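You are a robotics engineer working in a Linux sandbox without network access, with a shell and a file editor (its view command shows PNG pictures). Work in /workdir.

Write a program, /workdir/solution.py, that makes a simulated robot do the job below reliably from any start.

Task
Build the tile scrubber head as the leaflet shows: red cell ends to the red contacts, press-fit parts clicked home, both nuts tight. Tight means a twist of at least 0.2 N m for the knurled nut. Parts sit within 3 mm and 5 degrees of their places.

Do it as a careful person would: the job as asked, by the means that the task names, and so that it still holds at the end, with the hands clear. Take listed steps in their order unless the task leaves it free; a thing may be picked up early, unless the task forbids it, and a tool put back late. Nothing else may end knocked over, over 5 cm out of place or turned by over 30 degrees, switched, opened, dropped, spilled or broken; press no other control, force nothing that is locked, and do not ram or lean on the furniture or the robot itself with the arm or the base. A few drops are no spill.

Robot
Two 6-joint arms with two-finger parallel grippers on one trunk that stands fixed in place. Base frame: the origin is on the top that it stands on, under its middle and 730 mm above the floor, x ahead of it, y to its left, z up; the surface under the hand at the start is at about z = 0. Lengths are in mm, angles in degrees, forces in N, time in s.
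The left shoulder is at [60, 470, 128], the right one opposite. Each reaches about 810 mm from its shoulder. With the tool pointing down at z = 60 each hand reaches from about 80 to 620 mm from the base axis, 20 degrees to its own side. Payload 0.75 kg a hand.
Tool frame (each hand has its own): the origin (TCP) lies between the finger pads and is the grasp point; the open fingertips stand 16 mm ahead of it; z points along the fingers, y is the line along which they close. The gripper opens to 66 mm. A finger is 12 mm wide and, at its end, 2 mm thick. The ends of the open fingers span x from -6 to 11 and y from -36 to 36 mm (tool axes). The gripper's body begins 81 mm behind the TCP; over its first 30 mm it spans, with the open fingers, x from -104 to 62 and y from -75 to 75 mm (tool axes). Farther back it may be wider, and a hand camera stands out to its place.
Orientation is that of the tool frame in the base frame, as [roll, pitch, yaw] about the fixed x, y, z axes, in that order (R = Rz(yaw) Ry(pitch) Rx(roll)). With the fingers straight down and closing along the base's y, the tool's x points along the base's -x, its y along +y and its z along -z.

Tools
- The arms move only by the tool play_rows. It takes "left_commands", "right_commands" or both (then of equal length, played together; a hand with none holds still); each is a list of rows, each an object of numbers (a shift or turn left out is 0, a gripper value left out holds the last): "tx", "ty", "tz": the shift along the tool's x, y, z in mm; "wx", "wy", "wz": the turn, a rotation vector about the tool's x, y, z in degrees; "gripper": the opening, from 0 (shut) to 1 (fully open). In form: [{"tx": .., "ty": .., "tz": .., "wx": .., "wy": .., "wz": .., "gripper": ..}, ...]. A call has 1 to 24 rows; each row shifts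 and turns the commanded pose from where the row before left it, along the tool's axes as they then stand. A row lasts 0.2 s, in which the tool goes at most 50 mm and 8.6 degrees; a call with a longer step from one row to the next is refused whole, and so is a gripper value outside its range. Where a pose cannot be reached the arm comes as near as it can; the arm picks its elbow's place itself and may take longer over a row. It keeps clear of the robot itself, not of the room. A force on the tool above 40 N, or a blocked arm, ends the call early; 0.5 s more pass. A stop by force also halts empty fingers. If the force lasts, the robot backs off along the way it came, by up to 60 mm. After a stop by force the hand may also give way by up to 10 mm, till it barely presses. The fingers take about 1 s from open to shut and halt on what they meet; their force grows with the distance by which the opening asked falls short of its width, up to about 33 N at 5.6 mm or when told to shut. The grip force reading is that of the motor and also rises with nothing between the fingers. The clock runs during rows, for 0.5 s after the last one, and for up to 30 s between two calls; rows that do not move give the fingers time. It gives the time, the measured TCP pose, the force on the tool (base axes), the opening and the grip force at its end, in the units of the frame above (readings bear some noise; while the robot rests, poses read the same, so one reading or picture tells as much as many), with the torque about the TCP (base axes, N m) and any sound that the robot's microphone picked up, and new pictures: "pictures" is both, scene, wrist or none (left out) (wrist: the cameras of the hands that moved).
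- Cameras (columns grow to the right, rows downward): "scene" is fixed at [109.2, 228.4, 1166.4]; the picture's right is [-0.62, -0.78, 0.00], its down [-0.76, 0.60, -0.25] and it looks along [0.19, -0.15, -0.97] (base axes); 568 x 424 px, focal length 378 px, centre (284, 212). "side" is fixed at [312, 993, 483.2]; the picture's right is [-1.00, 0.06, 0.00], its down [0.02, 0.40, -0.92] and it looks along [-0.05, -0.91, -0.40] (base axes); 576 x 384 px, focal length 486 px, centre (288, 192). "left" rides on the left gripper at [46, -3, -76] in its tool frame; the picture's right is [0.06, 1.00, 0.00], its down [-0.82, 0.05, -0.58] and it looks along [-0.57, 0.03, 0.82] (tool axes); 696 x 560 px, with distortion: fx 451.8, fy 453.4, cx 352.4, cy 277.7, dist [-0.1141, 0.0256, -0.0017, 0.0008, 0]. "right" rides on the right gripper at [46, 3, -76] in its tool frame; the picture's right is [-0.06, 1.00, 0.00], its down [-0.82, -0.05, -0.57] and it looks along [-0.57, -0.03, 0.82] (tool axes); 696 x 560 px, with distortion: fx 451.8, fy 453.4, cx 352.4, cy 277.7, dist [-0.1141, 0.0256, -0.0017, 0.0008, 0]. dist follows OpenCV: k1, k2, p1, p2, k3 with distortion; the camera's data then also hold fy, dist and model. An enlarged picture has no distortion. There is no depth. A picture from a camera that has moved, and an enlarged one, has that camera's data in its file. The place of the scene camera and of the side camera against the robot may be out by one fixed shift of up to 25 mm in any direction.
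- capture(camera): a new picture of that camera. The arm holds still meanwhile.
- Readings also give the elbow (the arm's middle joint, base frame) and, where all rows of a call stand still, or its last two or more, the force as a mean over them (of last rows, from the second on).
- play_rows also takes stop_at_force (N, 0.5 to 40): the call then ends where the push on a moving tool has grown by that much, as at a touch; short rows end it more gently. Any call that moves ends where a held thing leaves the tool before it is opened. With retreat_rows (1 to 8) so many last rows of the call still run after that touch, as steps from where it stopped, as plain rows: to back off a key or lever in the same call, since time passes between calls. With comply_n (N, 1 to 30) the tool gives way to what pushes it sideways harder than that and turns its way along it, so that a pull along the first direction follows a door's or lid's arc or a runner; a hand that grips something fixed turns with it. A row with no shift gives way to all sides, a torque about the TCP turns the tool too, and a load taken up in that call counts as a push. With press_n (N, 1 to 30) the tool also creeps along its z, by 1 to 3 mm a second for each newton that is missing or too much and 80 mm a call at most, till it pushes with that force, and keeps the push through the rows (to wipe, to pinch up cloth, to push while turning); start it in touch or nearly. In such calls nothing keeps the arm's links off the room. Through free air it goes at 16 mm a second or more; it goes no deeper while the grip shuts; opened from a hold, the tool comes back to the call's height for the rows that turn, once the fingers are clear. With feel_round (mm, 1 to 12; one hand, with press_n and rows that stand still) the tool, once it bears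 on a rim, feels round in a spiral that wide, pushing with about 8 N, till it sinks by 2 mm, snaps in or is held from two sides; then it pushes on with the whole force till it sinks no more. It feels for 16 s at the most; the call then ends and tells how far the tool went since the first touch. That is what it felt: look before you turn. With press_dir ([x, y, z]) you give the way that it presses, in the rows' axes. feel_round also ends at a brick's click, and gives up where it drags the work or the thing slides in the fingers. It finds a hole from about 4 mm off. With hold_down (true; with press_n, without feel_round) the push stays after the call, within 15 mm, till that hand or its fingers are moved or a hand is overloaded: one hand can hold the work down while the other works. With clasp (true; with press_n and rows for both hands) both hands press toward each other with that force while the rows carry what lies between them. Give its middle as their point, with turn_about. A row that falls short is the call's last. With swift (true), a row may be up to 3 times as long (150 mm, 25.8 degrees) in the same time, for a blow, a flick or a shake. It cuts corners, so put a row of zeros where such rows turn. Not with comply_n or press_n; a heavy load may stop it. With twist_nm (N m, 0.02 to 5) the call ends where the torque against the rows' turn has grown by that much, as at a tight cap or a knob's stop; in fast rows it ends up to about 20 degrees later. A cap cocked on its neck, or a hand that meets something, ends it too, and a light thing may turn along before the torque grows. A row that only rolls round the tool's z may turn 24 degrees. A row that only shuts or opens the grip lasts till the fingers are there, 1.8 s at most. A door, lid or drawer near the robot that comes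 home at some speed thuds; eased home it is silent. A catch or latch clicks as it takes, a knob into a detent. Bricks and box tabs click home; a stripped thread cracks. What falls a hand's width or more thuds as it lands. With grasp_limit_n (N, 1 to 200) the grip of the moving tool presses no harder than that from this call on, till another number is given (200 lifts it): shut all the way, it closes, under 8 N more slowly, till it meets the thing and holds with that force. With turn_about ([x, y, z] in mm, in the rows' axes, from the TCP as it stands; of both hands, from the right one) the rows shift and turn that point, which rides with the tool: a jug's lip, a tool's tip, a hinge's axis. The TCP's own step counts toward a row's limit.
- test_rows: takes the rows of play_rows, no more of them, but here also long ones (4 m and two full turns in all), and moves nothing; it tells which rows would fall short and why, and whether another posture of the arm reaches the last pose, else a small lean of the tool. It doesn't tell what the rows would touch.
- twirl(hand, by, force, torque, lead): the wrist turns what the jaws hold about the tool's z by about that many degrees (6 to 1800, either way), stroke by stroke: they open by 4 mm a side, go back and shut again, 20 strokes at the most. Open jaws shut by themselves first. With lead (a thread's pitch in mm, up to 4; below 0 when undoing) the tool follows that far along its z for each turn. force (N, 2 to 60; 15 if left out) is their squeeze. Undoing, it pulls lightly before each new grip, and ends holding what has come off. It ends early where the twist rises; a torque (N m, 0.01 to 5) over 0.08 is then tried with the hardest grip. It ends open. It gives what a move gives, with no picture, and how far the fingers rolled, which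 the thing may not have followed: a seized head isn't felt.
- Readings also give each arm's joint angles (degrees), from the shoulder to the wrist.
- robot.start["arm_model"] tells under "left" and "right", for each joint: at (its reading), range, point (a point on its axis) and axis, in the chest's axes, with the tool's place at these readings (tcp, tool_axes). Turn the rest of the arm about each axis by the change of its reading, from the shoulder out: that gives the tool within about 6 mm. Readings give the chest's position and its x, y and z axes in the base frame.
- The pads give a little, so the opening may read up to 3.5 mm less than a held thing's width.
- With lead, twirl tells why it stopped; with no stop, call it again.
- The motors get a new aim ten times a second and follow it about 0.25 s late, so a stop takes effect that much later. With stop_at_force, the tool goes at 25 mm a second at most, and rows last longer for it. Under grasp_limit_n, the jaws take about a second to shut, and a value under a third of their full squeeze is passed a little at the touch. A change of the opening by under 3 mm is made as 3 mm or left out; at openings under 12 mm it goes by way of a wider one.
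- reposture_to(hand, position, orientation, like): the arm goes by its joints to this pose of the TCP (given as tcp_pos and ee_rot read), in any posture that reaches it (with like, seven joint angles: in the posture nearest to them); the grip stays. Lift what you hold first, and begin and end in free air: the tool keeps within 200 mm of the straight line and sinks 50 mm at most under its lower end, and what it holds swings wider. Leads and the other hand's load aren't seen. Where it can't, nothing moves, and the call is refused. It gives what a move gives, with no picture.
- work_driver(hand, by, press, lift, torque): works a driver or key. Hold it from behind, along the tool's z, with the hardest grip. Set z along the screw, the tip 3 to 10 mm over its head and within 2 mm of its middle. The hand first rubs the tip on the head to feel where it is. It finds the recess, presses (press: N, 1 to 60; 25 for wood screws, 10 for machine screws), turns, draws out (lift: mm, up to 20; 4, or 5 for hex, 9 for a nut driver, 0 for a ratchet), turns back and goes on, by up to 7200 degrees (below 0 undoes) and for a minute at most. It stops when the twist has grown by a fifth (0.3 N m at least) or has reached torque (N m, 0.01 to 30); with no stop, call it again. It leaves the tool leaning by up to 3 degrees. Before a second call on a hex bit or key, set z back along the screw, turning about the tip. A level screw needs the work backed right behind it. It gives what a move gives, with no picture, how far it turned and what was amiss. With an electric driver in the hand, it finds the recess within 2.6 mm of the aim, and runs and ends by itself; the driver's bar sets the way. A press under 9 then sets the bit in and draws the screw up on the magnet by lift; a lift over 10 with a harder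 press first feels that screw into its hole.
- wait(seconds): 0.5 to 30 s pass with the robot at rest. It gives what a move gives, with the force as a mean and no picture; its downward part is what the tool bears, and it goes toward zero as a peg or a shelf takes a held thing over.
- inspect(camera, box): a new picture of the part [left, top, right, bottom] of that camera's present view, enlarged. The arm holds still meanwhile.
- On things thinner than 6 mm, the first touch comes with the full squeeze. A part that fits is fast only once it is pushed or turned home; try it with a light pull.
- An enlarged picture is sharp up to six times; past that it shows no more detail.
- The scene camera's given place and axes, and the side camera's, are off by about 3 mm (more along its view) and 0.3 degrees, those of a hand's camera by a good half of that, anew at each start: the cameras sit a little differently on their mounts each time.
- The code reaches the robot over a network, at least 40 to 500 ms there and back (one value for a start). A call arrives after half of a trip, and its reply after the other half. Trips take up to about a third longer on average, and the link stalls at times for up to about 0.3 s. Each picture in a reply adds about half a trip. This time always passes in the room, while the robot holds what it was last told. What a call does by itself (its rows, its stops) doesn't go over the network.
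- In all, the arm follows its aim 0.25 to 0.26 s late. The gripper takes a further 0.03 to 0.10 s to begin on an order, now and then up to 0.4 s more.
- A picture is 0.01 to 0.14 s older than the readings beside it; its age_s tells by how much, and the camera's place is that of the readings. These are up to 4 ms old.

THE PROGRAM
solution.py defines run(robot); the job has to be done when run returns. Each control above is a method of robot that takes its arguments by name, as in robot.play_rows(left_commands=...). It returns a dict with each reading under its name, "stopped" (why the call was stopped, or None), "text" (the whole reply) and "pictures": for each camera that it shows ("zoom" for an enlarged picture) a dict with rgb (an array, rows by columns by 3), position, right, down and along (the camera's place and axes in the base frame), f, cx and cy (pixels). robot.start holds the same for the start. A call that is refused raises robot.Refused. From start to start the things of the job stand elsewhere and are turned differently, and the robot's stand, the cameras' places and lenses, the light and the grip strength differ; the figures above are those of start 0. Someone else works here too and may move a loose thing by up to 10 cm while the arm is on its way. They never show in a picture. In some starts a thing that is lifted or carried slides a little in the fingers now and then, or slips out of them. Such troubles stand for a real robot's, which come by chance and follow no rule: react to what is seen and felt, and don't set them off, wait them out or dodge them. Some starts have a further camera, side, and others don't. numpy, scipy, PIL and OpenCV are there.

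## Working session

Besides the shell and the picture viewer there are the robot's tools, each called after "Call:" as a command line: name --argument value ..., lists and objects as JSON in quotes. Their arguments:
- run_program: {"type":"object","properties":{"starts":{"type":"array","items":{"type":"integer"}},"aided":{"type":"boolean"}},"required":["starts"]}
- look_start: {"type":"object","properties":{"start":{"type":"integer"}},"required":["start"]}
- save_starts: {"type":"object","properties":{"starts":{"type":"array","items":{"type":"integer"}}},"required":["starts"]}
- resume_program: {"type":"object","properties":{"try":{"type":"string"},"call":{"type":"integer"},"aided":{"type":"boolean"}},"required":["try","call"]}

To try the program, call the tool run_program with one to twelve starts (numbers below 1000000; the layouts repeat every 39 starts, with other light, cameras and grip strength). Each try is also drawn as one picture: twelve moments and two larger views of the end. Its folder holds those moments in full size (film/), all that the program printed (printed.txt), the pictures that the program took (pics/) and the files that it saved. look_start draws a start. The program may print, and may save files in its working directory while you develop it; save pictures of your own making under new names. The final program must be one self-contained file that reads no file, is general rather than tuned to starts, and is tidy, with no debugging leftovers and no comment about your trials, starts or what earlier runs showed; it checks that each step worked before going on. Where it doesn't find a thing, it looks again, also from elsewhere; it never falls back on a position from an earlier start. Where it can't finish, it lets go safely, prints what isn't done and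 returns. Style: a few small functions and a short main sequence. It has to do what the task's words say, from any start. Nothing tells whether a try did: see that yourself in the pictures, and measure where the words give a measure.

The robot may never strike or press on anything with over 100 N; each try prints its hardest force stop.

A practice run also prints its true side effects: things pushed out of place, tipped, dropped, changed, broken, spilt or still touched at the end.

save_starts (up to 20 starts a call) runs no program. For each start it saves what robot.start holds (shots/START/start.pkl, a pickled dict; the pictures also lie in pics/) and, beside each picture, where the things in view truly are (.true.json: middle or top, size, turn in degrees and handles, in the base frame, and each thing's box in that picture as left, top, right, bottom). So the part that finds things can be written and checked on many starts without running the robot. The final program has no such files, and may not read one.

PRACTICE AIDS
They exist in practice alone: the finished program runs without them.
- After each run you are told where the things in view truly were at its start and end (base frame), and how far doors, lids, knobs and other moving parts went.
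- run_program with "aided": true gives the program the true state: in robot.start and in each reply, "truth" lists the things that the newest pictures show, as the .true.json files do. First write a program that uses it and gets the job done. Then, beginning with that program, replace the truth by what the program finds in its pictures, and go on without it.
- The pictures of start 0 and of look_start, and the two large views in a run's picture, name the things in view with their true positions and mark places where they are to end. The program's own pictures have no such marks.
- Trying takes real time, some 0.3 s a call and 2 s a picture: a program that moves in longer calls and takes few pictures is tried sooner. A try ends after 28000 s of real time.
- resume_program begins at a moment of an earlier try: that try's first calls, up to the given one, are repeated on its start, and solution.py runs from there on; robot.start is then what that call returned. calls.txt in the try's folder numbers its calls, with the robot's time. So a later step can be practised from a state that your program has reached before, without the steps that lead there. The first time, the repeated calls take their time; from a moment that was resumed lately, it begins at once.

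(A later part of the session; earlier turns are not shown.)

```bash
cd /workdir; ls; wc -l src/*; cat src/z_main.py
```

```text
dev
pics
runs
shots
solution.py
src
start0
tmp
   122 src/a_geom.py
   140 src/b_shape.py
   221 src/c_view.py
   168 src/d_parts.py
   185 src/e_find.py
   353 src/f_arm.py
   137 src/g_plan.py
   318 src/h_bench.py
   390 src/i_work.py
    65 src/z_main.py
  2099 total
# ---------------------------------------------------------------- the job

def fit_part(bench, seat):
    """Does one step of the leaflet."""
    inside = bench.missing([seat.kind]) or any(part.kind is seat.kind and part.in_housing for part in bench.loose)
    if not seat.tried:
        bench.sounds.clear()
    elif inside and not seat.part and not (bench.busy and bench.busy.load):
        confirm(bench, bench.overlook(seat.pose[:3, 3] + seat.depth * UP, 190), seat)
    if not seat.part:
        bring(bench, seat)
    if seat.clicks and not bench.arms[0].clicked:
        tamp(bench, seat)
    if seat.kind is NUT:
        screw_down(bench, seat)


def recover(bench, keep):
    """After a setback, lifts the busy hand clear. Unless it is to keep a part that it holds, it lets go and the bench is looked over anew."""
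    for arm in bench.arms:
        arm.spread, arm.astray = arm.spread + np.diag(JOLT ** 2), True
    arm = bench.busy
    if arm:
        bench.last_setback = arm.tool()[:3, 3] * (1, 1, 0)
        if arm.load:
            lift(bench, arm)
        else:
            arm.let_go(arm.width + 8, 45)
        bench.use(arm)
        if arm.load and keep:
            return
        if arm.load:
            put_back(bench, arm)
    bench.survey()


def withdraw(bench):
    """Parks both arms, with nothing in their hands."""
    if bench.busy and bench.busy.load:
        recover(bench, keep=False)
    bench.use(None)


def persist(bench, step, *details, tries=8):
    """Does a step, and after a setback tries it again; False if it never works."""
    for attempt in range(tries):
        try:
            if attempt:
                recover(bench, keep=attempt % 2)
            step(bench, *details)
            return True
        except (Setback, bench.robot.Refused, ValueError, IndexError, cv2.error) as trouble:
            print(f"Setback: {trouble}")
    return False


def run(robot):
    bench = Bench(robot)
    ready = persist(bench, Bench.survey) and all(persist(bench, Bench.calibrate, arm) for arm in bench.arms)
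    undone = list(itertools.dropwhile(lambda seat: ready and persist(bench, fit_part, seat), bench.seats))
    persist(bench, withdraw)
    if undone or not ready:
        print("Not done:", ", ".join(seat.kind.name for seat in undone) or "the whole job")
    else:
        print("All parts are fitted and both nuts are tight.")
```

```bash
cd /workdir; cat src/g_plan.py
```

```text
# ---------------------------------------------------------------- choosing grips

Grips = collections.namedtuple("Grips", "poses widths costs")  # poses of the tool in the part's frame
REGRIP = 7.0
SLANTS = np.array([frame((PAD, 0, TIP - 5 - 0.1 * abs(roll)), rx(roll) @ rz(spin)) @ frame((-PAD, 0, 5 - TIP))
                   for roll in range(-20, 21, 10) for spin in range(-20, 21, 10)])


class Ground:
    """The terrain that a hand has to clear, with a tight, a roomy and a wide margin."""

    def __init__(self, terrain):
        self.tight, self.roomy = terrain.grown(2), terrain.grown(6)

    def wide(self):
        return self.roomy.grown(10)


@functools.cache
def grips_of(kind):
    """All ways to hold a part by its handles; the cost grows as the pads' hold gets shorter."""
    found = []
    for handle in kind.handles:
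        anchors = np.linspace(handle.low + 3.5, handle.high - 3, 2 + (handle.high - handle.low > 12))
        fingers = FINGER_POINTS + np.outer(np.sign(FINGER_POINTS[:, 1]), (0, handle.width / 2 + 1.5, 0))
        for pitch, anchor, depth in itertools.product(np.arange(-180, 180, 7.5), anchors, (2.2, 6)):
            tool = frame(anchor * UP, ry(180 + pitch)) @ frame((-PAD, 0, depth - TIP))
            x, _, z = apply(inv(tool), np.outer(np.arange(handle.low + 0.25, handle.high, 0.5), UP)).T
            hold = 0.5 * np.sum((z < TIP) & (z > -TIP) & (np.abs(x - PAD) < 5 + 0.18 * (TIP - z)))
            tool = handle.pose @ tool
            if hold > 3.5 and kind.rough.depth_of(apply(tool, fingers)).max() < -0.6:
                shallow = depth < 3 and abs(math.sin(math.radians(pitch))) > 0.3
                found.append((tool, handle.width, handle.cost + 5 * max(0, 1 - hold / 12) ** 2 + shallow))
    return Grips(*map(np.array, zip(*found)))


def slanted(grips):
    """Each grip with each of the slants, for a part that lies where no square grip reaches it."""
    poses = (grips.poses[:, None] @ SLANTS).reshape(-1, 4, 4)
    amiss = norm(norm(SLANTS[:, :3, :3] - np.eye(3)))
    return Grips(poses, np.repeat(grips.widths, len(SLANTS)), (grips.costs[:, None] + 12 * amiss).ravel())


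def posture_costs(arm, tools):
    """How awkward each tool pose is for the arm; infinite outside its joints' ranges."""
    joints = arm.solve(tools)
    crowding = np.maximum(0, 1 - np.minimum(joints - LOWEST, HIGHEST - joints) / 15)
    skyward = np.maximum(0, tools[..., 2, :3] @ arm.mount[:3, 2] + 0.6)
    costs = 2 * (crowding ** 2).sum(axis=-1) + (joints[..., 3] / 50) ** 2 + 3 * skyward + (tools[..., 2, 1] / 0.3) ** 2
    return np.where((crowding < 1).all(axis=-1), costs, np.inf)


def grip_costs(arm, kind, placings, grips, ground, seat=None, slack=0.0):
    """For each placing (they differ in yaw and place only) and each grip: the least cost, and the spin that has it."""
    local = kind.spins[:, None] @ grips.poses
    first, widths = placings[0] @ local, np.broadcast_to(grips.widths, local.shape[:2])
    usable = (first[..., 2, 2] < -0.46) & (np.abs(first[..., 2, 1]) < 0.36)
    own = Terrain([(kind.rough, placings[0])]).grown(2)
    usable[usable] = np.minimum(headroom(own, first[usable], FINGER_POINTS, widths[usable] + 12),
                                headroom(own, first[usable], BODY_POINTS)) > 0.7 - slack
    tools = placings[:, None] @ local[usable]
    tilts = np.degrees(np.arccos(np.minimum(-tools[..., 2, 2], 1)))
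    costs = (posture_costs(arm, tools) + posture_costs(arm, frame(UP * (seat.depth + 22 - 5 * slack if seat else 30)) @ tools)) / 2 + (tilts / 30) ** 2
    if seat:
        costs += (tilts / 30) ** 2 + (np.maximum(0, tilts - 25) / 8) ** 2 + (np.maximum(0, 50 - arm.solve(tools)[..., 2]) / 10) ** 2
        costs += 30 * (kind is NUT) * np.maximum(0, tools[..., 2, :3] @ arm.mount[:3, 2] + 0.8)  # a nut is best seen from straight above
    reached = np.isfinite(costs)
    tools, openings = tools[reached], np.broadcast_to(widths[usable] + (5 if seat else 10), costs.shape)[reached]
    height = np.minimum(headroom(ground.tight, tools, FINGER_POINTS, openings), headroom(ground.roomy, tools, BODY_POINTS))
    cramped = headroom(ground.roomy, tools, FINGER_POINTS, openings) < np.minimum(height - 1, 2)
    hemmed_in = headroom(ground.wide, tools, BODY_POINTS[::3]) < -100
    costs[reached] += np.where(height > 0.7 - slack, 1.5 * cramped + 4 * hemmed_in + 0.8 * np.maximum(0, 2.5 - height), np.inf)
    table = np.full((len(placings), *usable.shape), np.inf)
    table[:, usable] = costs
    return table.min(axis=1), table.argmin(axis=1)


class Route:
    """The cheapest way for a part to its seat: straight there, or by setting it down and taking it anew."""

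    def __init__(self, seat, grounds, spot):
        self.seat, self.kind, self.grounds, self.spot = seat, seat.kind, grounds, spot
        self.grips = grips_of(self.kind)
        self.final = {arm: self.costs(arm, seat.pose[None], seat=seat)[0][0] for arm in grounds}

    def costs(self, arm, placings, grips=None, **options):
        return grip_costs(arm, self.kind, placings, grips or self.grips, self.grounds[arm], **options)

    def stages(self):
        """For each of the part's rests, its placings at the free spot."""
        stages = [posed(self.kind, self.spot, self.kind.headings(rest, 30)) for rest in self.kind.rests]
        for placings in stages:
            placings[:, 2, 3] += self.spot[2] - apply(placings[0], self.kind.corners)[:, 2].min()
        return stages

    def onward(self):
        """The cost that remains with each grip of each arm, and from each placing at the free spot."""
        tables = {arm: np.vstack([self.costs(arm, placings)[0] for placings in self.stages]) for arm in self.grounds}
        held = self.final
        for _ in range(3):
            lying = REGRIP + np.min([tables[arm] + self.grips.costs + held[arm] for arm in tables], axis=(0, 2))
            held = {arm: np.minimum(self.final[arm], (tables[arm] + lying[:, None]).min(axis=0)) for arm in tables}
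        return held, lying

    def pick(self, pose, favourite=None, loyalty=3.0):
        """Cost, arm, tool pose and width of the best grip on a part at this pose; of a favourite (arm, tool pose), the arm counts so much."""
        def best(grips, remaining, slack=0.0):
            options = []
            for arm in self.grounds:
                (costs,), (spins,) = self.costs(arm, pose[None], grips, slack=slack)
                tools = pose @ self.kind.spins[spins] @ grips.poses
                total = costs + grips.costs + np.repeat(remaining[arm], len(costs) // len(remaining[arm]))
                if favourite:
                    total += loyalty * (arm is not favourite[0]) + np.minimum(norm(norm(tools[:, :3, :3] - favourite[1][:3, :3])), 1)
                options.append((total.min(), arm, tools[total.argmin()], grips.widths[total.argmin()]))
            return min(options, key=lambda option: option[0])

        choice = best(self.grips, self.final)
        if choice[0] > REGRIP + 5:
            choice = best(self.grips, self.onward[0])
        return choice if np.isfinite(choice[0]) else best(slanted(self.grips), self.onward[0], 1.0)

    def place(self, arm):
        """Where the part in this hand goes next, and whether that is its seat."""
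        grip = Grips(inv(arm.hold)[None], np.array([arm.width + 1]), None)
        (cost,), (spin,) = self.costs(arm, self.seat.pose[None], grip, seat=self.seat, slack=4.0)
        if cost[0] > REGRIP + 4:
            costs, spins = (np.concatenate(column)[:, 0] for column in zip(*(self.costs(arm, p, grip, slack=2.5) for p in self.stages)))
            costs = costs + self.onward[1]
            if costs.min() < cost[0]:
                return np.vstack(self.stages)[costs.argmin()] @ self.kind.spins[spins[costs.argmin()]], False
        if not np.isfinite(cost[0]):
            raise Setback("there is no way to set the part down as it is held")
        return self.seat.pose @ self.kind.spins[spin[0]], True
```

```bash
cd /workdir; cat src/h_bench.py
```

```text
# ---------------------------------------------------------------- the bench: what is where

def blocks(*boxes):
    shape = Shape()
    for corners in boxes:
        shape.solid(corners)
    return shape


BOARD = blocks(box((-160, 168.5), (-449, 449), (TABLE, 0)), *(box((k * 74, k * 85), (-103, 103), (0, 10)) for k in (-1, 1)),
               *(box((-58, 58), (k * 121, k * 131), (0, 10)) for k in (-1, 1)),
               *(box((-134, -110), (k * 60 - 34, k * 60 + 34), (0, 4.1)) for k in (-1, 1)))
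BOARD.line((-150, 449.5, 0), (160, 449.5, 0)).line((-150, -449.5, 0), (160, -449.5, 0))
LEAFLET = blocks(box((168, 360), (-222, 222), [TABLE]) + box((253, 360), (-222, 222), [133]) + box([360], (-222, 222), [320]))
CLOTH = box((185, 360), (335, 530), (TABLE, 8))
FENCES = blocks(CLOTH, box((285, 360), (-700, 700), (TABLE, 900)), box((-520, 360), (-700, -603), (TABLE, 900)))
SURROUNDS = blocks(CLOTH, box((215, 330), (-700, 700), (TABLE, 0)), box((-400, 330), (-700, -598), (TABLE, 0)),
                   box((-400, 330), (602, 700), (TABLE - 1, TABLE)))
BOARD_POINTS = np.array(box(range(-150, 160, 20), range(-440, 450, 20), [0.0]))
BENCH_POINTS = np.array(box(range(-310, 211, 20), range(-600, 601, 20), [5.0]))
KIN = [[PLATE], [RING], [DISC], [LOCK], [DRIVE], [CELL], [IDLER], [MODULE], [MOTOR], [NUT, FUSE, PINION]]  # alike in colour
OUTLOOKS = np.array([(0, 0, 0), (-100, 520, 0), (80, 500, 0), (90, 260, 0), (-150, 260, 0), (-200, 0, 0), (120, -20, 0), (-150, -260, 0),
                     (90, -260, 0), (80, -480, 0), (-100, -500, 0)], float)
STILL = np.zeros((6, 6))
SEEN = 0.42  # the share of its edges from which on a part counts as seen


def variance(shift, angle):
    return np.linalg.inv(firmness(shift, angle))


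class Part:
    def __init__(self, kind, pose):
        self.kind, self.pose = kind, pose

    @property
    def middle(self):
        return apply(self.pose, self.kind.middle)

    @property
    def in_housing(self):
        return (np.abs(self.middle[:2]) < (73, 120)).all()


def pieces(parts):
    return [(part.kind.rough, part.pose) for part in parts]


def realigned(view, pose, shift):
    """The pose, swung about the camera till it has moved by that many pixels."""
    eye, swing = view.pose[:3, 3], turn(np.degrees(view.pose[:3, :3] @ [-shift[1], shift[0], 0] / view.focal[0]))
    return frame(eye + swing @ (pose[:3, 3] - eye), swing @ pose[:3, :3])


def enlarged(robot, scene, points, fineness=1.4):
    """One picture of the part of the scene around these points, pieced together from enlargements."""
    zoom = min(6.0, fineness / scene.scale_at(points.mean(axis=0)))
    pixels = np.clip(scene.pixels(points), 0, scene.size - 1)
    low, high, tile = np.floor(pixels.min(axis=0)), pixels.max(axis=0) + 1, np.floor(scene.size / zoom)
    canvas = np.zeros((*np.ceil((high - low) * zoom).astype(int)[::-1], 3), np.uint8)
    centre = (scene.centre + 0.5 - low) * zoom
    for cell in np.unique((pixels - low) // (tile - 2), axis=0):
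        corner = np.minimum(low + cell * (tile - 2), scene.size - tile)
        piece = robot.inspect(camera="scene", box=[*map(int, corner), *map(int, corner + tile)])["pictures"]["zoom"]
        k = zoom * scene.focal[0] / piece["f"]
        shift = centre - k * np.array([piece["cx"], piece["cy"]]) + 0.5 * (k - 1)
        cv2.warpAffine(piece["rgb"], np.c_[k * np.eye(2), shift], canvas.shape[1::-1], canvas, borderMode=cv2.BORDER_TRANSPARENT)
    return dict(rgb=canvas, f=zoom * scene.focal[0], cx=centre[0], cy=centre[1])


def rough_housing(scene):
    """The housing's place in the base frame: where its teal rim covers the least red."""
    places = np.array(box(range(220, 580, 5), range(-300, 300, 5), [-TABLE]))
    rim = np.array(box((-71, 71), range(-110, 111, 20), [RIM]) + box(range(-60, 61, 20), (-118, 118), [RIM]))
    return frame(places[sum(scene.tones_at(places + point)[:, 1] for point in rim).argmin()])


def leaflet_place(view):
    """Where the leaflet stands behind the board: the lightest stretch of its width."""
    places = np.arange(-450, 451, 5)
    lightness = view.tones_at(np.array([[(x, y, 0) for x in range(174, 200)] for y in places]))[..., 0].max(axis=1)
    return frame((0, places[42 + np.convolve(lightness, np.ones(85), "valid").argmax()], 0))


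def red_ends(view):
    """For each cell holder, the side (along y) of its red contact."""
    contacts = np.array([[[(x + dx, y + end * 35.2, DECK + 16.6) for dx in range(-5, 6)] for end in (-1, 1)] for x, y in CRADLES])
    return 2 * view.tones_at(contacts)[..., 1].mean(axis=2).argmax(axis=1) - 1


def identify(view, kinds, wanted, floor, around, ignored, phantoms):
    """Those of the wanted parts (kinds alike in colour) that a view shows; a look that proved false before counts for less."""
    spots, on_table = [], lambda point: -310 < point[0] < 210 and abs(point[1]) < 600
    for kind in filter(wanted.count, kinds):
        for fit in locate(view, kind, floor, on_table, around, ignored, len(wanted) + 3):
            middle = apply(fit.pose, kind.middle)
            fit.merit -= 0.3 * (fit.score < SEEN) + 0.4 * sum(part.kind is kind and norm(part.middle - middle) < 25 for part in phantoms)
            spot = next((spot for place, spot in spots if norm(place[:2] - middle[:2]) < 1.2 * min(kind.radius, 45)), None)
            if spot is None:
                spots.append((middle, {kind: fit}))
            else:
                spot.setdefault(kind, fit)
    merits = np.array([[spot[kind].merit if kind in spot else 0 for _, spot in spots] for kind in wanted])
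    pairs = zip(*linear_sum_assignment(np.maximum(merits, 0.7), maximize=True))
    return [Part(wanted[row], spots[column][1][wanted[row]].pose) for row, column in pairs if merits[row, column] > 0.7]


def heading_to(arm, point):
    """The turn about the vertical that points from the arm's shoulder to a point."""
    return rz(math.degrees(math.atan2(*(point + arm.origin - shoulder(arm.hand))[1::-1])))


class Bench:
    """The arms, the housing with what is fitted to it, and the loose parts."""

    def __init__(self, robot):
        self.seats, self.loose, self.phantoms, self.sounds, self.tones = [], [], [], [], {}
        self.robot, self.arms = robot, [Arm(robot, hand, self.sounds) for hand in SIDE]
        self.busy = self.origin = self.leaflet = self.scene = self.scene_pose = self.first_tones = None
        self.last_setback = np.zeros(3)

    @property
    def fitted(self):
        return [seat.part for seat in self.seats if seat.part]

    def assembly(self, without=None):
        return Group([(HOUSING, np.eye(4)), *((part.kind.core, part.pose) for part in self.fitted if part is not without)])

    def floor(self, parts=None):
        """What a loose part can lie on, or all that is fixed together with these parts."""
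        parts = [part for part in self.loose if part.kind is PLATE] if parts is None else parts
        return Terrain([(BOARD, np.eye(4)), *self.assembly().pieces, *pieces(parts)])

    def grounds(self, without=None):
        """For each arm, all that it has to clear."""
        common = Terrain([(FENCES, np.eye(4)), self.leaflet], self.floor([part for part in self.loose if part is not without]))
        grounds = {}
        for arm in self.arms:
            at = shoulder(arm.hand)[:2]
            robot = Shape().turned([(42, 0, 0), (42, 900, 0)]).turned([(100, 0, 0), (100, 22, 0), (70, 22, 0), (70, 175, 0)], at)
            robot.solid(box((-200, 100), (arm.side * 110, arm.side * 700), (0, 600)))
            grounds[arm] = Ground(Terrain([(robot, frame(-self.origin))], common))
        return grounds

    def use(self, arm):
        """Parks the other arm, or both. A stop upsets the aims of both arms, so after one both start afresh from there."""
        astray = any(each.astray for each in self.arms)
        if self.busy and (astray or self.busy is not arm):
            self.busy.travel(self.grounds()[self.busy].roomy, PARK, look=False)
        for each in self.arms * astray:
            each.reposture(PARK)
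        self.busy = arm

    # -- the scene camera

    def scene_view(self, points):
        return View(enlarged(self.robot, self.scene, points), self.scene_pose, board=self.tones.get("scene"))

    def find_housing(self):
        """Sets the world's origin at the housing and lists its seats; gives a view of the whole bench."""
        picture = self.robot.capture(camera="scene")["pictures"]["scene"]
        self.scene_pose = inv(rough_housing(View(picture))) @ camera_pose(picture)
        self.scene = View(picture, self.scene_pose)
        view = self.scene_view(BENCH_POINTS)
        starts = [frame(view.on_plane(view.pixels(np.zeros(3)) + shift, 0)[0]) for _, shift in best_shifts(view, HOUSING, np.eye(4), 60, 3, 3)]
        stiffness = firmness(25, (0.3, 0.3, 3))
        fit = max((refine(view, HOUSING, start, start, stiffness, (6, 4, 3, 2, 2, 2)) for start in starts), key=lambda fit: fit.score)
        if fit.score < 0.35:
            raise Setback("the housing is not to be seen")
        both = Group([(HOUSING, np.eye(4)), (BOARD, np.eye(4))])
        self.scene_pose = view.pose = inv(refine(view, both, fit.pose, fit.pose, stiffness, (12, 8, 6, 4, 3, 2, 2)).pose) @ view.pose
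        self.origin = np.r_[(camera_pose(picture) @ inv(view.pose))[:2, 3], -TABLE]
        for arm in self.arms:
            arm.origin = self.origin
        self.first_tones, view.board = view.coarse(), self.tones.setdefault("scene", view.commonest_tone(BOARD_POINTS))
        self.leaflet, self.seats = (LEAFLET, leaflet_place(view)), leaflet_steps(red_ends(view))
        return view

    def survey(self):
        """Parks the arms and finds anew all loose parts, but for those known to lie in the housing."""
        self.use(None)
        view, place = self.scene_view(BENCH_POINTS) if self.seats else self.find_housing(), np.eye(4)
        fit = refine(view, self.assembly(), place, place, firmness((2.5, 2.5, 0.1), (0.02, 0.02, 0.5)), (8, 6, 4, 3, 2, 2))
        if fit.score > 0.35:
            self.scene_pose = view.pose = inv(fit.pose) @ view.pose
        stand = Shape().turned([(125, 0, 0), (125, 70, 0)])
        stands = [(stand, frame(shoulder(hand) * (1, 1, 0) - self.origin)) for hand in SIDE]
        changed = cv2.resize(cv2.dilate(np.uint8(norm(view.coarse() - self.first_tones) > 0.25), np.ones((3, 3))), view.size) > 0
        self.loose = [part for part in self.loose if part.in_housing]
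        self.spot_parts(view, KIN, 10 * UP, view.covered([*stands, (SURROUNDS, place), self.leaflet]) | view.covered([(HOUSING, place)]) & ~changed)

    def watch(self, arm):
        """Learns where the arm truly is from its load in the scene camera's picture, which tells little of heights."""
        kind, pose = arm.load.kind, arm.tool() @ arm.hold
        view = self.scene_view(apply(pose, 1.15 * kind.corners))
        view.screens = [(Shape().turned([(50, -400, 0), (50, 0, 0)]), arm.tool(), 0)]
        stiffness = np.linalg.inv(arm.doubt(pose) + variance(0.3, 0.2)) + firmness((99, 99, 0.05), (0.05, 0.05, 99))
        starts = [pose, *(realigned(view, pose, shift) for _, shift in best_shifts(view, kind.shape, pose, 12, 2, 2))]
        fit = max((refine(view, kind.shape, start, pose, stiffness, (5, 3, 2, 2)) for start in starts), key=lambda fit: fit.evidence)
        if fit.score < 0.25:
            raise Setback("the scene camera does not show the part in the hand")
        arm.learn(Fit(pose, information=fit.information), fit.pose, STILL)

    def missing(self, kinds):
        have = collections.Counter(part.kind for part in self.loose + self.fitted)
        return list((collections.Counter(seat.kind for seat in self.seats if seat.kind in kinds) - have).elements())

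    def spot_parts(self, view, groups, around, ignored):
        """Adds those missing parts of these groups that the view shows outside the ignored pixels."""
        for kinds in filter(self.missing, groups):
            floor, tray = self.floor(), PLATE.rough if "grey" in kinds[0].colours else BUSHES
            taken = view.covered((tray if part.kind is PLATE else part.kind.rough, part.pose) for part in self.loose + self.fitted)
            for part in identify(view, kinds, self.missing(kinds), floor, around, ignored | taken, self.phantoms):
                flat = resting(part.kind, part.pose, floor)
                if flat is None:
                    part.pose = grounded(view, part.kind, part.pose[None], floor)[0]
                else:
                    flat, level = posed(part.kind, part.middle, flat[None, :3, :3]), apply(flat, part.kind.corners)[:, 2].min()
                    part.pose = grounded(view, part.kind, flat, level=level)[0]
                self.loose.append(part)

    # -- the hands' cameras

    def hand_view(self, arm):
        view = View(arm.picture(), arm.tool() @ arm.mount, arm.fingers(), self.tones.get(arm.hand))
        if arm.load:
            view.screens.append((arm.load.kind.rough, arm.tool() @ arm.hold, 2.5))
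        return view

    def register(self, arm, view, without=None):
        """Learns where the arm truly is from the assembly in its picture; False if that is not to be seen."""
        assembly, place = self.assembly(without), np.eye(4)
        stiffness, unsure = np.linalg.inv(arm.doubt(place)), np.trace(arm.doubt(place)[:2, :2]) > 16
        fit = refine(view, assembly, place, place, stiffness, (10, 6, 4, 3, 2))
        for reach, yaws in [(24, [0]), (72, [0])] + [(140, range(-12, 13, 3))] * (arm.hand not in self.tones):
            if fit.score < 0.55 or unsure and reach == 24:
                places = [(score, realigned(view, turned, shift)) for turned in (frame(rotation=rz(yaw)) for yaw in yaws)
                          for score, shift in best_shifts(view, assembly, turned, reach, 4, 3)]
                starts = [pose for _, pose in sorted(places, key=lambda place: -place[0])[:2 + len(yaws)]]
                fits = [refine(view, assembly, start, place, stiffness, (16, 12, 8, 8, 5, 3, 2)) for start in starts]
                fit = max([fit, *fits], key=lambda fit: fit.evidence - 3 * gap(place, fit.pose) @ stiffness @ gap(place, fit.pose))
        if fit.score < 0.4 or fit.evidence < 15:
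            return False
        before = arm.tool()
        arm.learn(fit, place, STILL)
        view.move(arm.tool() @ inv(before))
        return True

    def calibrate(self, arm):
        """Shows the housing to a hand's camera from several sides."""
        self.use(arm)
        ground, seen = self.grounds()[arm], 0
        for x, y, tilt, lean, spin in ((-50, 70, 15, 0, 0), (-10, 60, 15, 20, 70), (-50, 40, 15, -20, -70), (-70, 90, 10, 0, 20)):
            point = np.array([x, -arm.side * y, 170])
            arm.travel(ground.roomy, arm.solve(frame(point, heading_to(arm, point) @ rx(lean) @ ry(180 - tilt) @ rz(spin))), OPEN)
            view = self.hand_view(arm)
            if self.register(arm, view):
                self.tones.setdefault(arm.hand, view.commonest_tone(BOARD_POINTS))
                seen += 1
            if seen == 3:
                return
        if not seen:
            raise Setback(f"the {arm.hand} hand does not see the housing")

    def overlook(self, point, distance):
        """Points a hand's camera at a place from that far above, or as near to it as a hand can get; gives the arm."""
        options = []
        for (arm, ground), share in itertools.product(self.grounds().items(), (1, 0.8, 0.5)):
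            cameras = [frame(share * point, heading_to(arm, share * point) @ ry(180 - tilt) @ rz(90)) for tilt in range(-10, 50, 5)]
            tools = np.array(cameras) @ frame(-distance * UP) @ inv(arm.mount)
            costs = posture_costs(arm, tools) + 5 * tools[:, 2, :3] @ arm.mount[:3, 2] + 99 * (arm.margin(ground.roomy, tools, OPEN) < 20)
            options.append((costs.min() + (arm is not self.busy) + 60 * (1 - share), arm, ground, tools[costs.argmin()]))
        cost, arm, ground, tool = min(options, key=lambda option: option[0])
        if cost > 70:
            raise Setback("no hand can look at the place")
        self.use(arm)
        arm.travel(ground.roomy, arm.solve(tool), OPEN)
        return arm

    def find(self, kind):
        """Sees to it that the loose parts of this kind are known, if need be by looking all over the bench."""
        kinds = next(kinds for kinds in KIN if kind in kinds)
        if self.busy and (kind is PLATE or self.missing([kind])):
            self.survey()
        for point in [self.last_setback, *OUTLOOKS]:
            if self.missing([kind]):
                view = self.hand_view(self.overlook(point, 280))
                self.loose = [part for part in self.loose if not (part.kind in kinds and view.shows(part.middle[None], 110)[0])]
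                self.spot_parts(view, [kinds], apply(view.pose, 280 * UP), False)
        if not any(part.kind is kind for part in self.loose):
            raise Setback("the part is nowhere to be seen")

    def sight(self, arm, part, thorough):
        """Measures a loose part anew with a hand's camera; False if it is not there."""
        kind, view = part.kind, self.hand_view(arm)
        others = [other for other in self.loose if other is not part]
        floor, like = self.floor([other for other in others if other.kind is PLATE]), view.likeness(kind.colours)
        if part.in_housing:
            self.register(arm, view)
            view.screens.append((self.assembly(), np.eye(4), -0.3))
        fits = [track(view, kind, like, part.pose[None], 12 if thorough else 6, firmness(3, 3))]
        seen = lambda fit: fit.score > SEEN - 0.09 * (fit.merit > 1.05) and fit.merit > 0.75 * thorough
        best = lambda: max(fits, key=lambda fit: fit.merit + seen(fit))
        if thorough:
            fits.append(recognise(view, kind, like, part.middle, floor))
        if thorough and best().score < 0.55:
            fits.append(recognise(view, kind, like, part.middle, floor, track))
        if thorough and (best().merit < 1 or not seen(best())):
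            kindred = [other for other in others + self.fitted if any(kind in kinds and other.kind in kinds for kinds in KIN)]
            fits += locate(view, kind, floor, lambda point: norm(point - part.middle) < 130, part.middle, view.covered(pieces(kindred)))
        if not seen(best()):
            return False
        part.pose = best().pose
        flat = None if part.in_housing else resting(kind, part.pose, floor)
        if flat is not None:
            spread = variance((10, 10, 0.4), (0.3, 0.3, 10))
            part.pose = arm.learn(refine(view, kind.shape, part.pose, flat, np.linalg.inv(arm.doubt(flat) + spread), (3, 2)), flat, spread)
        return True
```

```bash
cd /workdir; cat src/i_work.py
```

```text
# ---------------------------------------------------------------- taking a part

def turned_spread(rotation, shift, angle):
    """Covariance for standard deviations that are given along turned axes."""
    axes = np.kron(np.eye(2), rotation[:3, :3])
    return axes @ variance(shift, angle) @ axes.T


def standing_off(arm, tool, ground):
    """A pose from which the hand's camera overlooks the place of a grip."""
    tools = np.array([shifted(tool, up * UP - back * tool[:3, 2]) for up, back in ((25, 45), (50, 15), (10, 45), (42, 0), (30, 0))])
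    costs = posture_costs(arm, tools).clip(0, 50) + np.arange(len(tools)) + 60 * (headroom(ground.roomy, tools, BODY_POINTS) < 6)
    return tools[costs.argmin()]


def approach(bench, part, route):
    """Brings a hand over a loose part and measures it; gives the arm, the grip's pose and its width."""
    cost, arm, tool, width = route.pick(part.pose)
    for loyalty in (3, 100):
        planned = np.isfinite(cost)
        if planned:
            bench.use(arm)
            ground = bench.grounds()[arm]
            arm.travel(ground.roomy, arm.solve(standing_off(arm, tool, ground)), OPEN)
        else:
            arm = bench.overlook(part.middle, 190)
        if not bench.sight(arm, part, thorough=True):
            bench.phantoms.append(part)
            bench.loose.remove(part)
            raise Setback("the part is not where it was seen")
        cost, arm, tool, width = route.pick(part.pose, (arm, tool), loyalty)
        if planned and arm is bench.busy and np.isfinite(cost):
            return arm, tool, width
    raise Setback("no hand can take the part where it lies")


def housing_moved(bench, arm):
    """Whether the hand's picture fails to show the housing in its nest."""
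    tool, known = arm.tool(), (arm.errors, arm.spread)
    moved = not bench.register(arm, bench.hand_view(arm)) or norm(gap(tool, arm.tool())[:3]) > 5
    arm.errors, arm.spread = known
    return moved


def lift(bench, arm):
    """Lifts the part in the hand. It is left where it was if it does not come, or if it is a press fit and brings the housing along."""
    kind, low = arm.load.kind, arm.tool()
    wedged = any(norm(apply(low @ arm.hold - seat.pose, kind.middle)) < 11 for seat in bench.seats if seat.clicks and seat.kind is kind)
    try:
        arm.let_go(None, 24)
    finally:
        rise = (arm.tool() - low)[2, 3]
        if arm.load and (rise < 7 or wedged and housing_moved(bench, arm)):
            arm.dip(max(rise, 0), 0)
            arm.let_go(arm.width + 7, 25)
            raise Setback("the part is stuck")


def pick(bench, part, route):
    """Takes a loose part; gives the arm that holds it."""
    arm, tool, width = approach(bench, part, route)
    before = part.pose
    rise = np.clip(apply(before, part.kind.corners)[:, 2].max() + 3 - apply(tool, (PAD, 0, TIP))[2], 9, 24)
    arm.travel(bench.grounds()[arm].roomy, arm.solve(shifted(tool, rise * UP)), min(width + 22, OPEN))
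    if not bench.sight(arm, part, thorough=False):
        raise Setback("the part has moved")
    tool = matched(part.kind, part.pose, before) @ inv(before) @ tool
    arm.set_fingers(width + 10)
    arm.settle(shifted(tool, rise * UP), (3.5, 3, 20))
    arm.follow(arm.line(tool, 8))
    arm.settle(tool, (2.2, 2.2, 1.7))
    arm.set_fingers(0)
    if not width - 4.5 < arm.width < width + 7:
        raise Setback("the fingers missed the part")
    hold = inv(arm.tool()) @ part.pose
    arm.load, arm.source, arm.hold = part, arm.tool(), shifted(hold, (0, (inv(tool) @ part.pose)[1, 3] - hold[1, 3], 0))
    bench.loose.remove(part)
    lift(bench, arm)
    check_way_round(arm, bench.hand_view(arm))
    return arm


def clearer(fit, other):
    """Whether a fit is clearly more like the picture than another."""
    return fit.evidence > 1.2 * max(other.evidence, 0) + 4


def check_hold(arm, view, doubt, screens=()):
    """Measures how the part sits in the fingers; doubt is about how far (mm) it may have slid. It swings most readily about the pinch."""
    kind, tool = arm.load.kind, arm.tool()
    view.screens = arm.fingers() + list(screens)
    pose, pinch = tool @ arm.hold, tool @ frame((PAD, 0, TIP - 6))
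    swung = np.array([pinch @ frame(rotation=ry(angle)) @ inv(pinch) @ pose for angle in sorted(range(-48, 49, 6), key=abs)])
    swing = gap(pose, swung[1]) / 2
    spread = turned_spread(tool, (1, 0.4, 1), (1, 1.5, 1.5)) + np.outer(swing, swing)
    starts = [shifted(pose, aside * view.pose[:3, 1]) for aside in (0, -1.1, 1.1, -2.2, 2.2) if abs(aside) < 1.6 * doubt]
    fit = max((polish(view, kind, start, np.linalg.inv(spread * doubt ** 2)) for start in starts),
              key=lambda fit: fit.evidence - 0.5 * norm(gap(pose, fit.pose)[:3]))
    if fit.score < 0.5 or kind.radius < 40:
        wider = search(view, kind, view.likeness(kind.colours), swung, 8.0, np.linalg.inv(turned_spread(tool, (3, 1, 3), (2, 6, 4))), 5)
        wider.evidence -= 6 * abs(apply(wider.pose - pose, kind.middle) @ tool[:3, 1])
        fit = wider if clearer(wider, fit) else fit
    if fit.score > 0.3:
        arm.hold = inv(tool) @ matched(kind, fit.pose, pose)
    return fit


def check_way_round(arm, view):
    """Measures the hold on a part just taken, and turns it end for end if that is clearly more like the picture."""
    kind, fit = arm.load.kind, check_hold(arm, view, 1.5)
    if len(kind.rests) > 1:
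        other = polish(view, kind, kind.flipped(arm.tool() @ arm.hold, arm.width), firmness(1, 2))
        if clearer(other, fit):
            arm.hold = inv(arm.tool()) @ other.pose


def set_down(bench, arm, placing):
    """Lays the part in the hand down at this pose."""
    part = arm.load
    arm.travel(bench.grounds()[arm].roomy, arm.solve(shifted(placing, 12 * UP) @ inv(arm.hold)))
    check_hold(arm, bench.hand_view(arm), 0.7)
    arm.follow(arm.line(shifted(placing, -2 * UP) @ inv(arm.hold), 3), push=3, free=False)
    part.pose = placing
    bench.loose.append(part)
    arm.let_go(arm.width + 14, 20)


def put_back(bench, arm):
    """Lays the part in the hand down where it was taken, however it has slid since."""
    placing, corners = arm.source @ arm.hold, arm.load.kind.corners
    overhang = apply(arm.load.pose, corners)[:, 2].min() - apply(placing, corners)[:, 2].min()
    set_down(bench, arm, shifted(placing, max(overhang, 0) * UP))


def free_spot(bench, part):
    """A place for the part on the table before the board, with room round it and not too near the trunk."""
    size, others = part.kind.radius, [other for other in bench.loose if other is not part]
    spots = np.array(box([min(-212, -170 - size)], range(-240, 241, 30), [TABLE]))
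    crowd = sum(norm(spots - other.middle) < other.kind.radius + max(size, 90) for other in others)
    astray = np.abs(np.abs(spots[:, 1] + bench.origin[1]) - max(60, 1.45 * size))
    return spots[np.argmin(100 * crowd + astray + norm(spots - part.middle) / 10)]


# ---------------------------------------------------------------- seating a part

def measure(bench, arm, placing):
    """How far the part in the hand is from a placing in the assembly, from fresh pictures. The plate blinds the hand's camera."""
    view, kind = bench.hand_view(arm), arm.load.kind
    if kind is not PLATE:
        bench.register(arm, view)
    check_hold(arm, view, 0.7, [(bench.assembly(), np.eye(4), -0.3)])
    if kind is PLATE:
        bench.watch(arm)
    pose = arm.tool() @ arm.hold
    if norm(gap(pose, matched(kind, placing, pose))[3:]) > 11:
        raise Setback("the part has swung in the fingers")
    return apply(pose - placing, kind.middle)


def line_up(bench, arm, seat, mouth):
    """Holds the part so that a dip of the arm brings it into the mouth of its seat; gives its height over the mouth."""
    kind, foot = seat.kind, frame(seat.kind.middle * (seat.kind is CELL))
    arm.travel(bench.grounds()[arm].roomy, arm.raised(arm.solve(mouth @ inv(arm.hold)), 12))
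    for attempt in range(8):
        height = measure(bench, arm, mouth)[2]
        landing = arm.tool(arm.raised(arm.joints, -height)) @ arm.hold
        miss = gap(landing @ foot, matched(kind, mouth, landing) @ foot)
        askew = math.radians(0.45 * kind.radius * abs(miss[5]) + min(0.4 * kind.radius, 14) * norm(miss[3:5]))
        if norm(miss[:2]) + askew < seat.play + 0.15 * attempt and -1.5 < height < 14:
            return height
        hover = arm.tool(arm.raised(arm.solve(mouth @ inv(arm.hold)), 5))
        arm.stroke(hover, (arm.hold @ foot)[:3, 3], min(1.3, 40 / kind.radius), look=True)
    raise Setback("the part does not come to rest over its seat")


def wiggle(arm, placing, radius, push):
    """Leads the part round a small circle about a nearby placing while the arm pushes down."""
    goal = placing @ inv(arm.hold)
    circuit = [shifted(goal, radius * np.array([math.cos(angle), math.sin(angle), 0])) for angle in np.arange(9) * math.pi / 3]
    arm.follow(arm.solve(np.array([*circuit, goal])), push=push, free=False, look=True)


def entered(arm, seat, miss):
    """Whether a part that is this far from the mouth of its seat has found its way in. A press fit stops soon after."""
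    if seat.clicks and seat.kind is not MOTOR:
        return arm.clicked or miss[2] < -1.5 or norm(miss[:2]) < seat.play
    return miss[2] < -3 and (norm(miss[:2]) < 1.3 or miss[2] < max(2 - seat.depth, -7.5))


def enter(bench, arm, seat, placing):
    """Brings the part in the hand into the mouth of its seat; gives how far it is from the seat."""
    mouth, way = shifted(placing, seat.depth * UP), min(seat.depth, 8)
    for radius in (1.2, 1.8, 2.4):
        arm.dip(line_up(bench, arm, seat, mouth) + way, 2)
        first = miss = measure(bench, arm, mouth)
        if not entered(arm, seat, miss):
            wiggle(arm, shifted(mouth, -way * UP), radius, 2)
            miss = measure(bench, arm, mouth)
        if entered(arm, seat, miss) or miss[2] < min(first[2] - 1.2, -3.5):
            return miss + seat.depth * UP
        arm.let_go(None, 12)
    raise Setback("the part does not go into its seat")


def slide_home(bench, arm, seat, placing, miss):
    """Slides the part down its seat as far as a light push takes it. Of a cell, the higher end counts."""
    lying, enough = seat.kind is CELL, seat.slack - 1
    height_of = lambda miss: miss[2] + lying * seat.kind.radius * abs((arm.tool() @ arm.hold)[2, 2])
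    height = height_of(miss)
    for _ in range(math.ceil(height / 10) + 1):
        if height > enough and not arm.clicked:
            goal = shifted(placing, max(height - 12, -1) * UP)
            arm.follow(arm.line(goal @ inv(arm.hold), 4), push=4, free=False, look=True)
            last, height = height, height_of(measure(bench, arm, placing))
            if height > max(last - 2, enough) and not arm.clicked:
                wiggle(arm, goal, 1.2, 6)
                height = height_of(measure(bench, arm, placing))
    if height > seat.slack:
        raise Setback("the part does not go down its seat")


def seen_at(bench, arm, seat, heights):
    """The part that the hand's picture shows at about one of these heights over its seat; None if it shows what the part would hide."""
    view, kind, rest, place = bench.hand_view(arm), seat.kind, bench.assembly(seat.part), np.eye(4)
    poses, shown = [shifted(seat.pose, height * UP) for height in heights], []
    view.screens += [(kind.rough, pose, 2.0) for pose in (poses[0], poses[-1])]
    bench.register(arm, view, seat.part)
    view.screens = [*arm.fingers(), (rest, place, -0.3)]
    across, stiffness = unit(np.cross(UP, seat.pose[:3, 3] - view.pose[:3, 3])), firmness((0.6, 0.6, 1.5), (2, 2, 1))
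    reaches = np.maximum(view.scale_at(seat.pose[:3, 3]) * np.array([1.5, 1]), 2.5)
    starts = [shifted(pose, aside * across) for pose in poses for aside in (-1.4, 0, 1.4)]
    fits = sorted((refine(view, kind.rough, start, start, stiffness, reaches) for start in starts), key=lambda fit: -fit.evidence)
    fit = max((polish(view, kind, fit.pose, stiffness) for fit in fits[:3]), key=lambda fit: fit.evidence)
    for screens in ([], [(kind.rough, fit.pose, 0)]):
        view.screens = arm.fingers() + screens
        shown.append(max(refine(view, rest, place, place, firmness(0.3, 0.1), (2,)).evidence, 0))
    return Part(kind, matched(kind, fit.pose, seat.pose)) if fit.score > 0.35 and fit.evidence > shown[0] - shown[1] else None


def confirm(bench, arm, seat):
    """Looks whether a part sits in the seat, as deep as a light push takes it; one that is stuck on the way counts as loose."""
    part = seen_at(bench, arm, seat, np.arange(-THREAD * (seat.kind is NUT), seat.depth + 2, 2))
    if part:
        miss = gap(seat.pose, part.pose)
        bench.loose = [other for other in bench.loose if norm(other.middle - part.middle) > 12]
        if miss[2] < seat.slack and norm(miss[3:]) < 4.5:
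            seat.part = part if seat.clicks or seat.kind is NUT else Part(seat.kind, seat.pose)
        else:
            bench.loose.append(part)


def insert(bench, arm, seat, placing):
    """Brings the part in the hand to its seat, presses it if the fingers have room to, lets go and checks that it stays there."""
    part, seat.tried = arm.load, True
    bench.sounds.clear()
    try:
        slide_home(bench, arm, seat, placing, enter(bench, arm, seat, placing))
        if seat.clicks and seat.kind is not MOTOR:
            arm.press(9, 15, 21, 27, 33, 39)
    except Setback:
        if not arm.clicked:
            raise
    if arm.clicked:
        part.pose, seat.part = seat.pose, part
    else:
        part.pose = arm.tool() @ arm.hold
        bench.loose.append(part)
    arm.let_go(arm.width + 7, 25)
    if not seat.part:
        confirm(bench, arm, seat)
    if not seat.part:
        raise Setback("the part did not stay in its seat")


def bring(bench, seat):
    """Takes a part of the seat's kind, sets it down and takes it anew till it is held the right way, and seats it."""
    arm = bench.busy if bench.busy and bench.busy.load else None
    if not arm:
        bench.find(seat.kind)
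    part = arm.load if arm else min((part for part in bench.loose if part.kind is seat.kind), key=lambda part: norm(part.middle - seat.pose[:3, 3]))
    route, seat.tried = Route(seat, bench.grounds(part), free_spot(bench, part)), seat.tried or part.in_housing
    for _ in range(5):
        arm = arm if arm and arm.load else pick(bench, part, route)
        placing, final = route.place(arm)
        if final:
            return insert(bench, arm, seat, placing)
        set_down(bench, arm, placing)
    raise Setback("the part could not be turned the right way up")


def upright(arm, tip, bend):
    """The most upright pose with the fingertips at this point in which the elbow is bent by at least so many degrees."""
    leaning = lambda tilt: frame(tip, heading_to(arm, tip) @ ry(180 - tilt)) @ frame(-TIP * UP)
    return leaning(np.interp(bend, arm.solve(np.array([*map(leaning, range(40))]))[:, 2], range(40)))


def tamp(bench, seat):
    """Pushes a press fit home with the fingertips; on the motor they straddle the shaft. After two failures it is to be fitted anew."""
    shaft = 11 * (seat.kind is MOTOR)
    top = np.r_[seat.part.middle[:2], apply(seat.part.pose, seat.kind.corners)[:, 2].max() - shaft]
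    arm = max(bench.arms, key=lambda arm: tilt_of(upright(arm, top, 50)) + 8 * (arm is bench.busy))
    over = shifted(upright(arm, top, 50) @ frame((-6, 0, 0)), 7 * UP)
    bench.use(arm)
    arm.travel(bench.grounds()[arm].roomy, arm.raised(arm.solve(over), 12), shaft)
    bench.register(arm, bench.hand_view(arm))
    arm.settle(over, (1.8, 1.8, 4))
    arm.dip(apply(arm.tool() - over, TIP * UP)[2] + 9, 2, look=False)
    arm.press(9, 15, 21, 27, 33, 39, 45, 22, 33, 40, 47)
    arm.press(20, 20, 20, steady=True)
    arm.press(24, 70)
    arm.let_go(None, 24)
    if not arm.clicked:
        bench.loose.append(seat.part)
        seat.part, seat.tried, seat.tamps = None, seat.tamps % 2 == 0, seat.tamps + 1
        raise Setback("the part does not click home")
    seat.part.pose = seat.pose


# ---------------------------------------------------------------- screwing a nut down

TURN, PITCH = 180, 1.0  # degrees of one stroke; millimetres for each full turn


def nut_height(seat):
    """How high the nut was over the plate when last seen."""
    return (seat.part.pose - seat.pose)[2, 3] + THREAD


def sight_nut(bench, arm, seat):
    """Measures the nut anew; False if it is not to be seen. It can go missing only till it has caught the thread."""
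    part = seen_at(bench, arm, seat, np.arange(-1, nut_height(seat) + 2.5, 1.5) - THREAD)
    if part:
        seat.part.pose = frame(part.pose[:3, 3])
    elif nut_height(seat) > THREAD - 2.5:
        seat.part = None
        raise Setback("the nut is not on its stud")
    return part is not None


def astride(arm, seat):
    """The pose from which the fingers round the nut begin a stroke."""
    over = upright(arm, apply(seat.part.pose, 9.1 * UP), 45)
    return over @ frame((5.6 + 0.4 * nut_height(seat)) * UP, rz(-TURN / 2)) @ frame((-3, 0, 0))


def wring(arm):
    """Turns the nut in short steps with the full grip, till it resists; gives the angle and the greatest twist (N m)."""
    arm.roll(0, 0, grasp_limit_n=FULL_GRIP)
    twists, turned = [0.0], 0
    while arm.width > 22 and turned < TURN - 10 and max(twists) < 0.38 and np.sum(np.greater(twists, 0.2)) < 5:
        step = 20 if twists[-1] < 0.15 else 7
        arm.roll(step)
        twists, turned = [*twists, arm.twist], turned + step
    return turned, max(twists)


def tighten(bench, arm, seat):
    """Runs the nut down in quick, light strokes, and then wrings it till it resists a fresh grip at once."""
    to_go = min(nut_height(seat), THREAD)
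    for _ in range(30):
        start = astride(arm, seat)
        arm.settle(start, (2.8, 2.8, 8))
        for limit in (1.5, 4):
            height = apply(arm.tool() - start, TIP * UP)[2]
            if height > limit:
                arm.dip(height, 0, look=False)
        if to_go > 1:
            arm.roll(TURN, 0, grasp_limit_n=12)
        turned, twist = (TURN, 0) if to_go > 1 else wring(arm)
        if arm.width < 22:
            raise Setback("the fingers slipped off the nut")
        if twist > 0.3 and turned < 65:
            return
        arm.roll(-turned, 35, look=True)
        sight_nut(bench, arm, seat)
        to_go = min(to_go - PITCH * turned / 360, nut_height(seat))
    raise Setback("the nut does not get tight")


def screw_down(bench, seat):
    """Screws the nut tight and looks whether it is down on the plate."""
    arm = max(bench.arms, key=lambda arm: tilt_of(astride(arm, seat)) + 2 * (arm is bench.busy))
    bench.use(arm)
    arm.travel(bench.grounds()[arm].roomy, arm.raised(arm.solve(astride(arm, seat)), 15), 43)
    sight_nut(bench, arm, seat)
    tighten(bench, arm, seat)
    arm.let_go(43, 25)
    if not sight_nut(bench, arm, seat) or nut_height(seat) > 1.5:
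        raise Setback("the nut is not seen to sit on the plate")
    seat.part.pose = shifted(seat.pose, -THREAD * UP)
```

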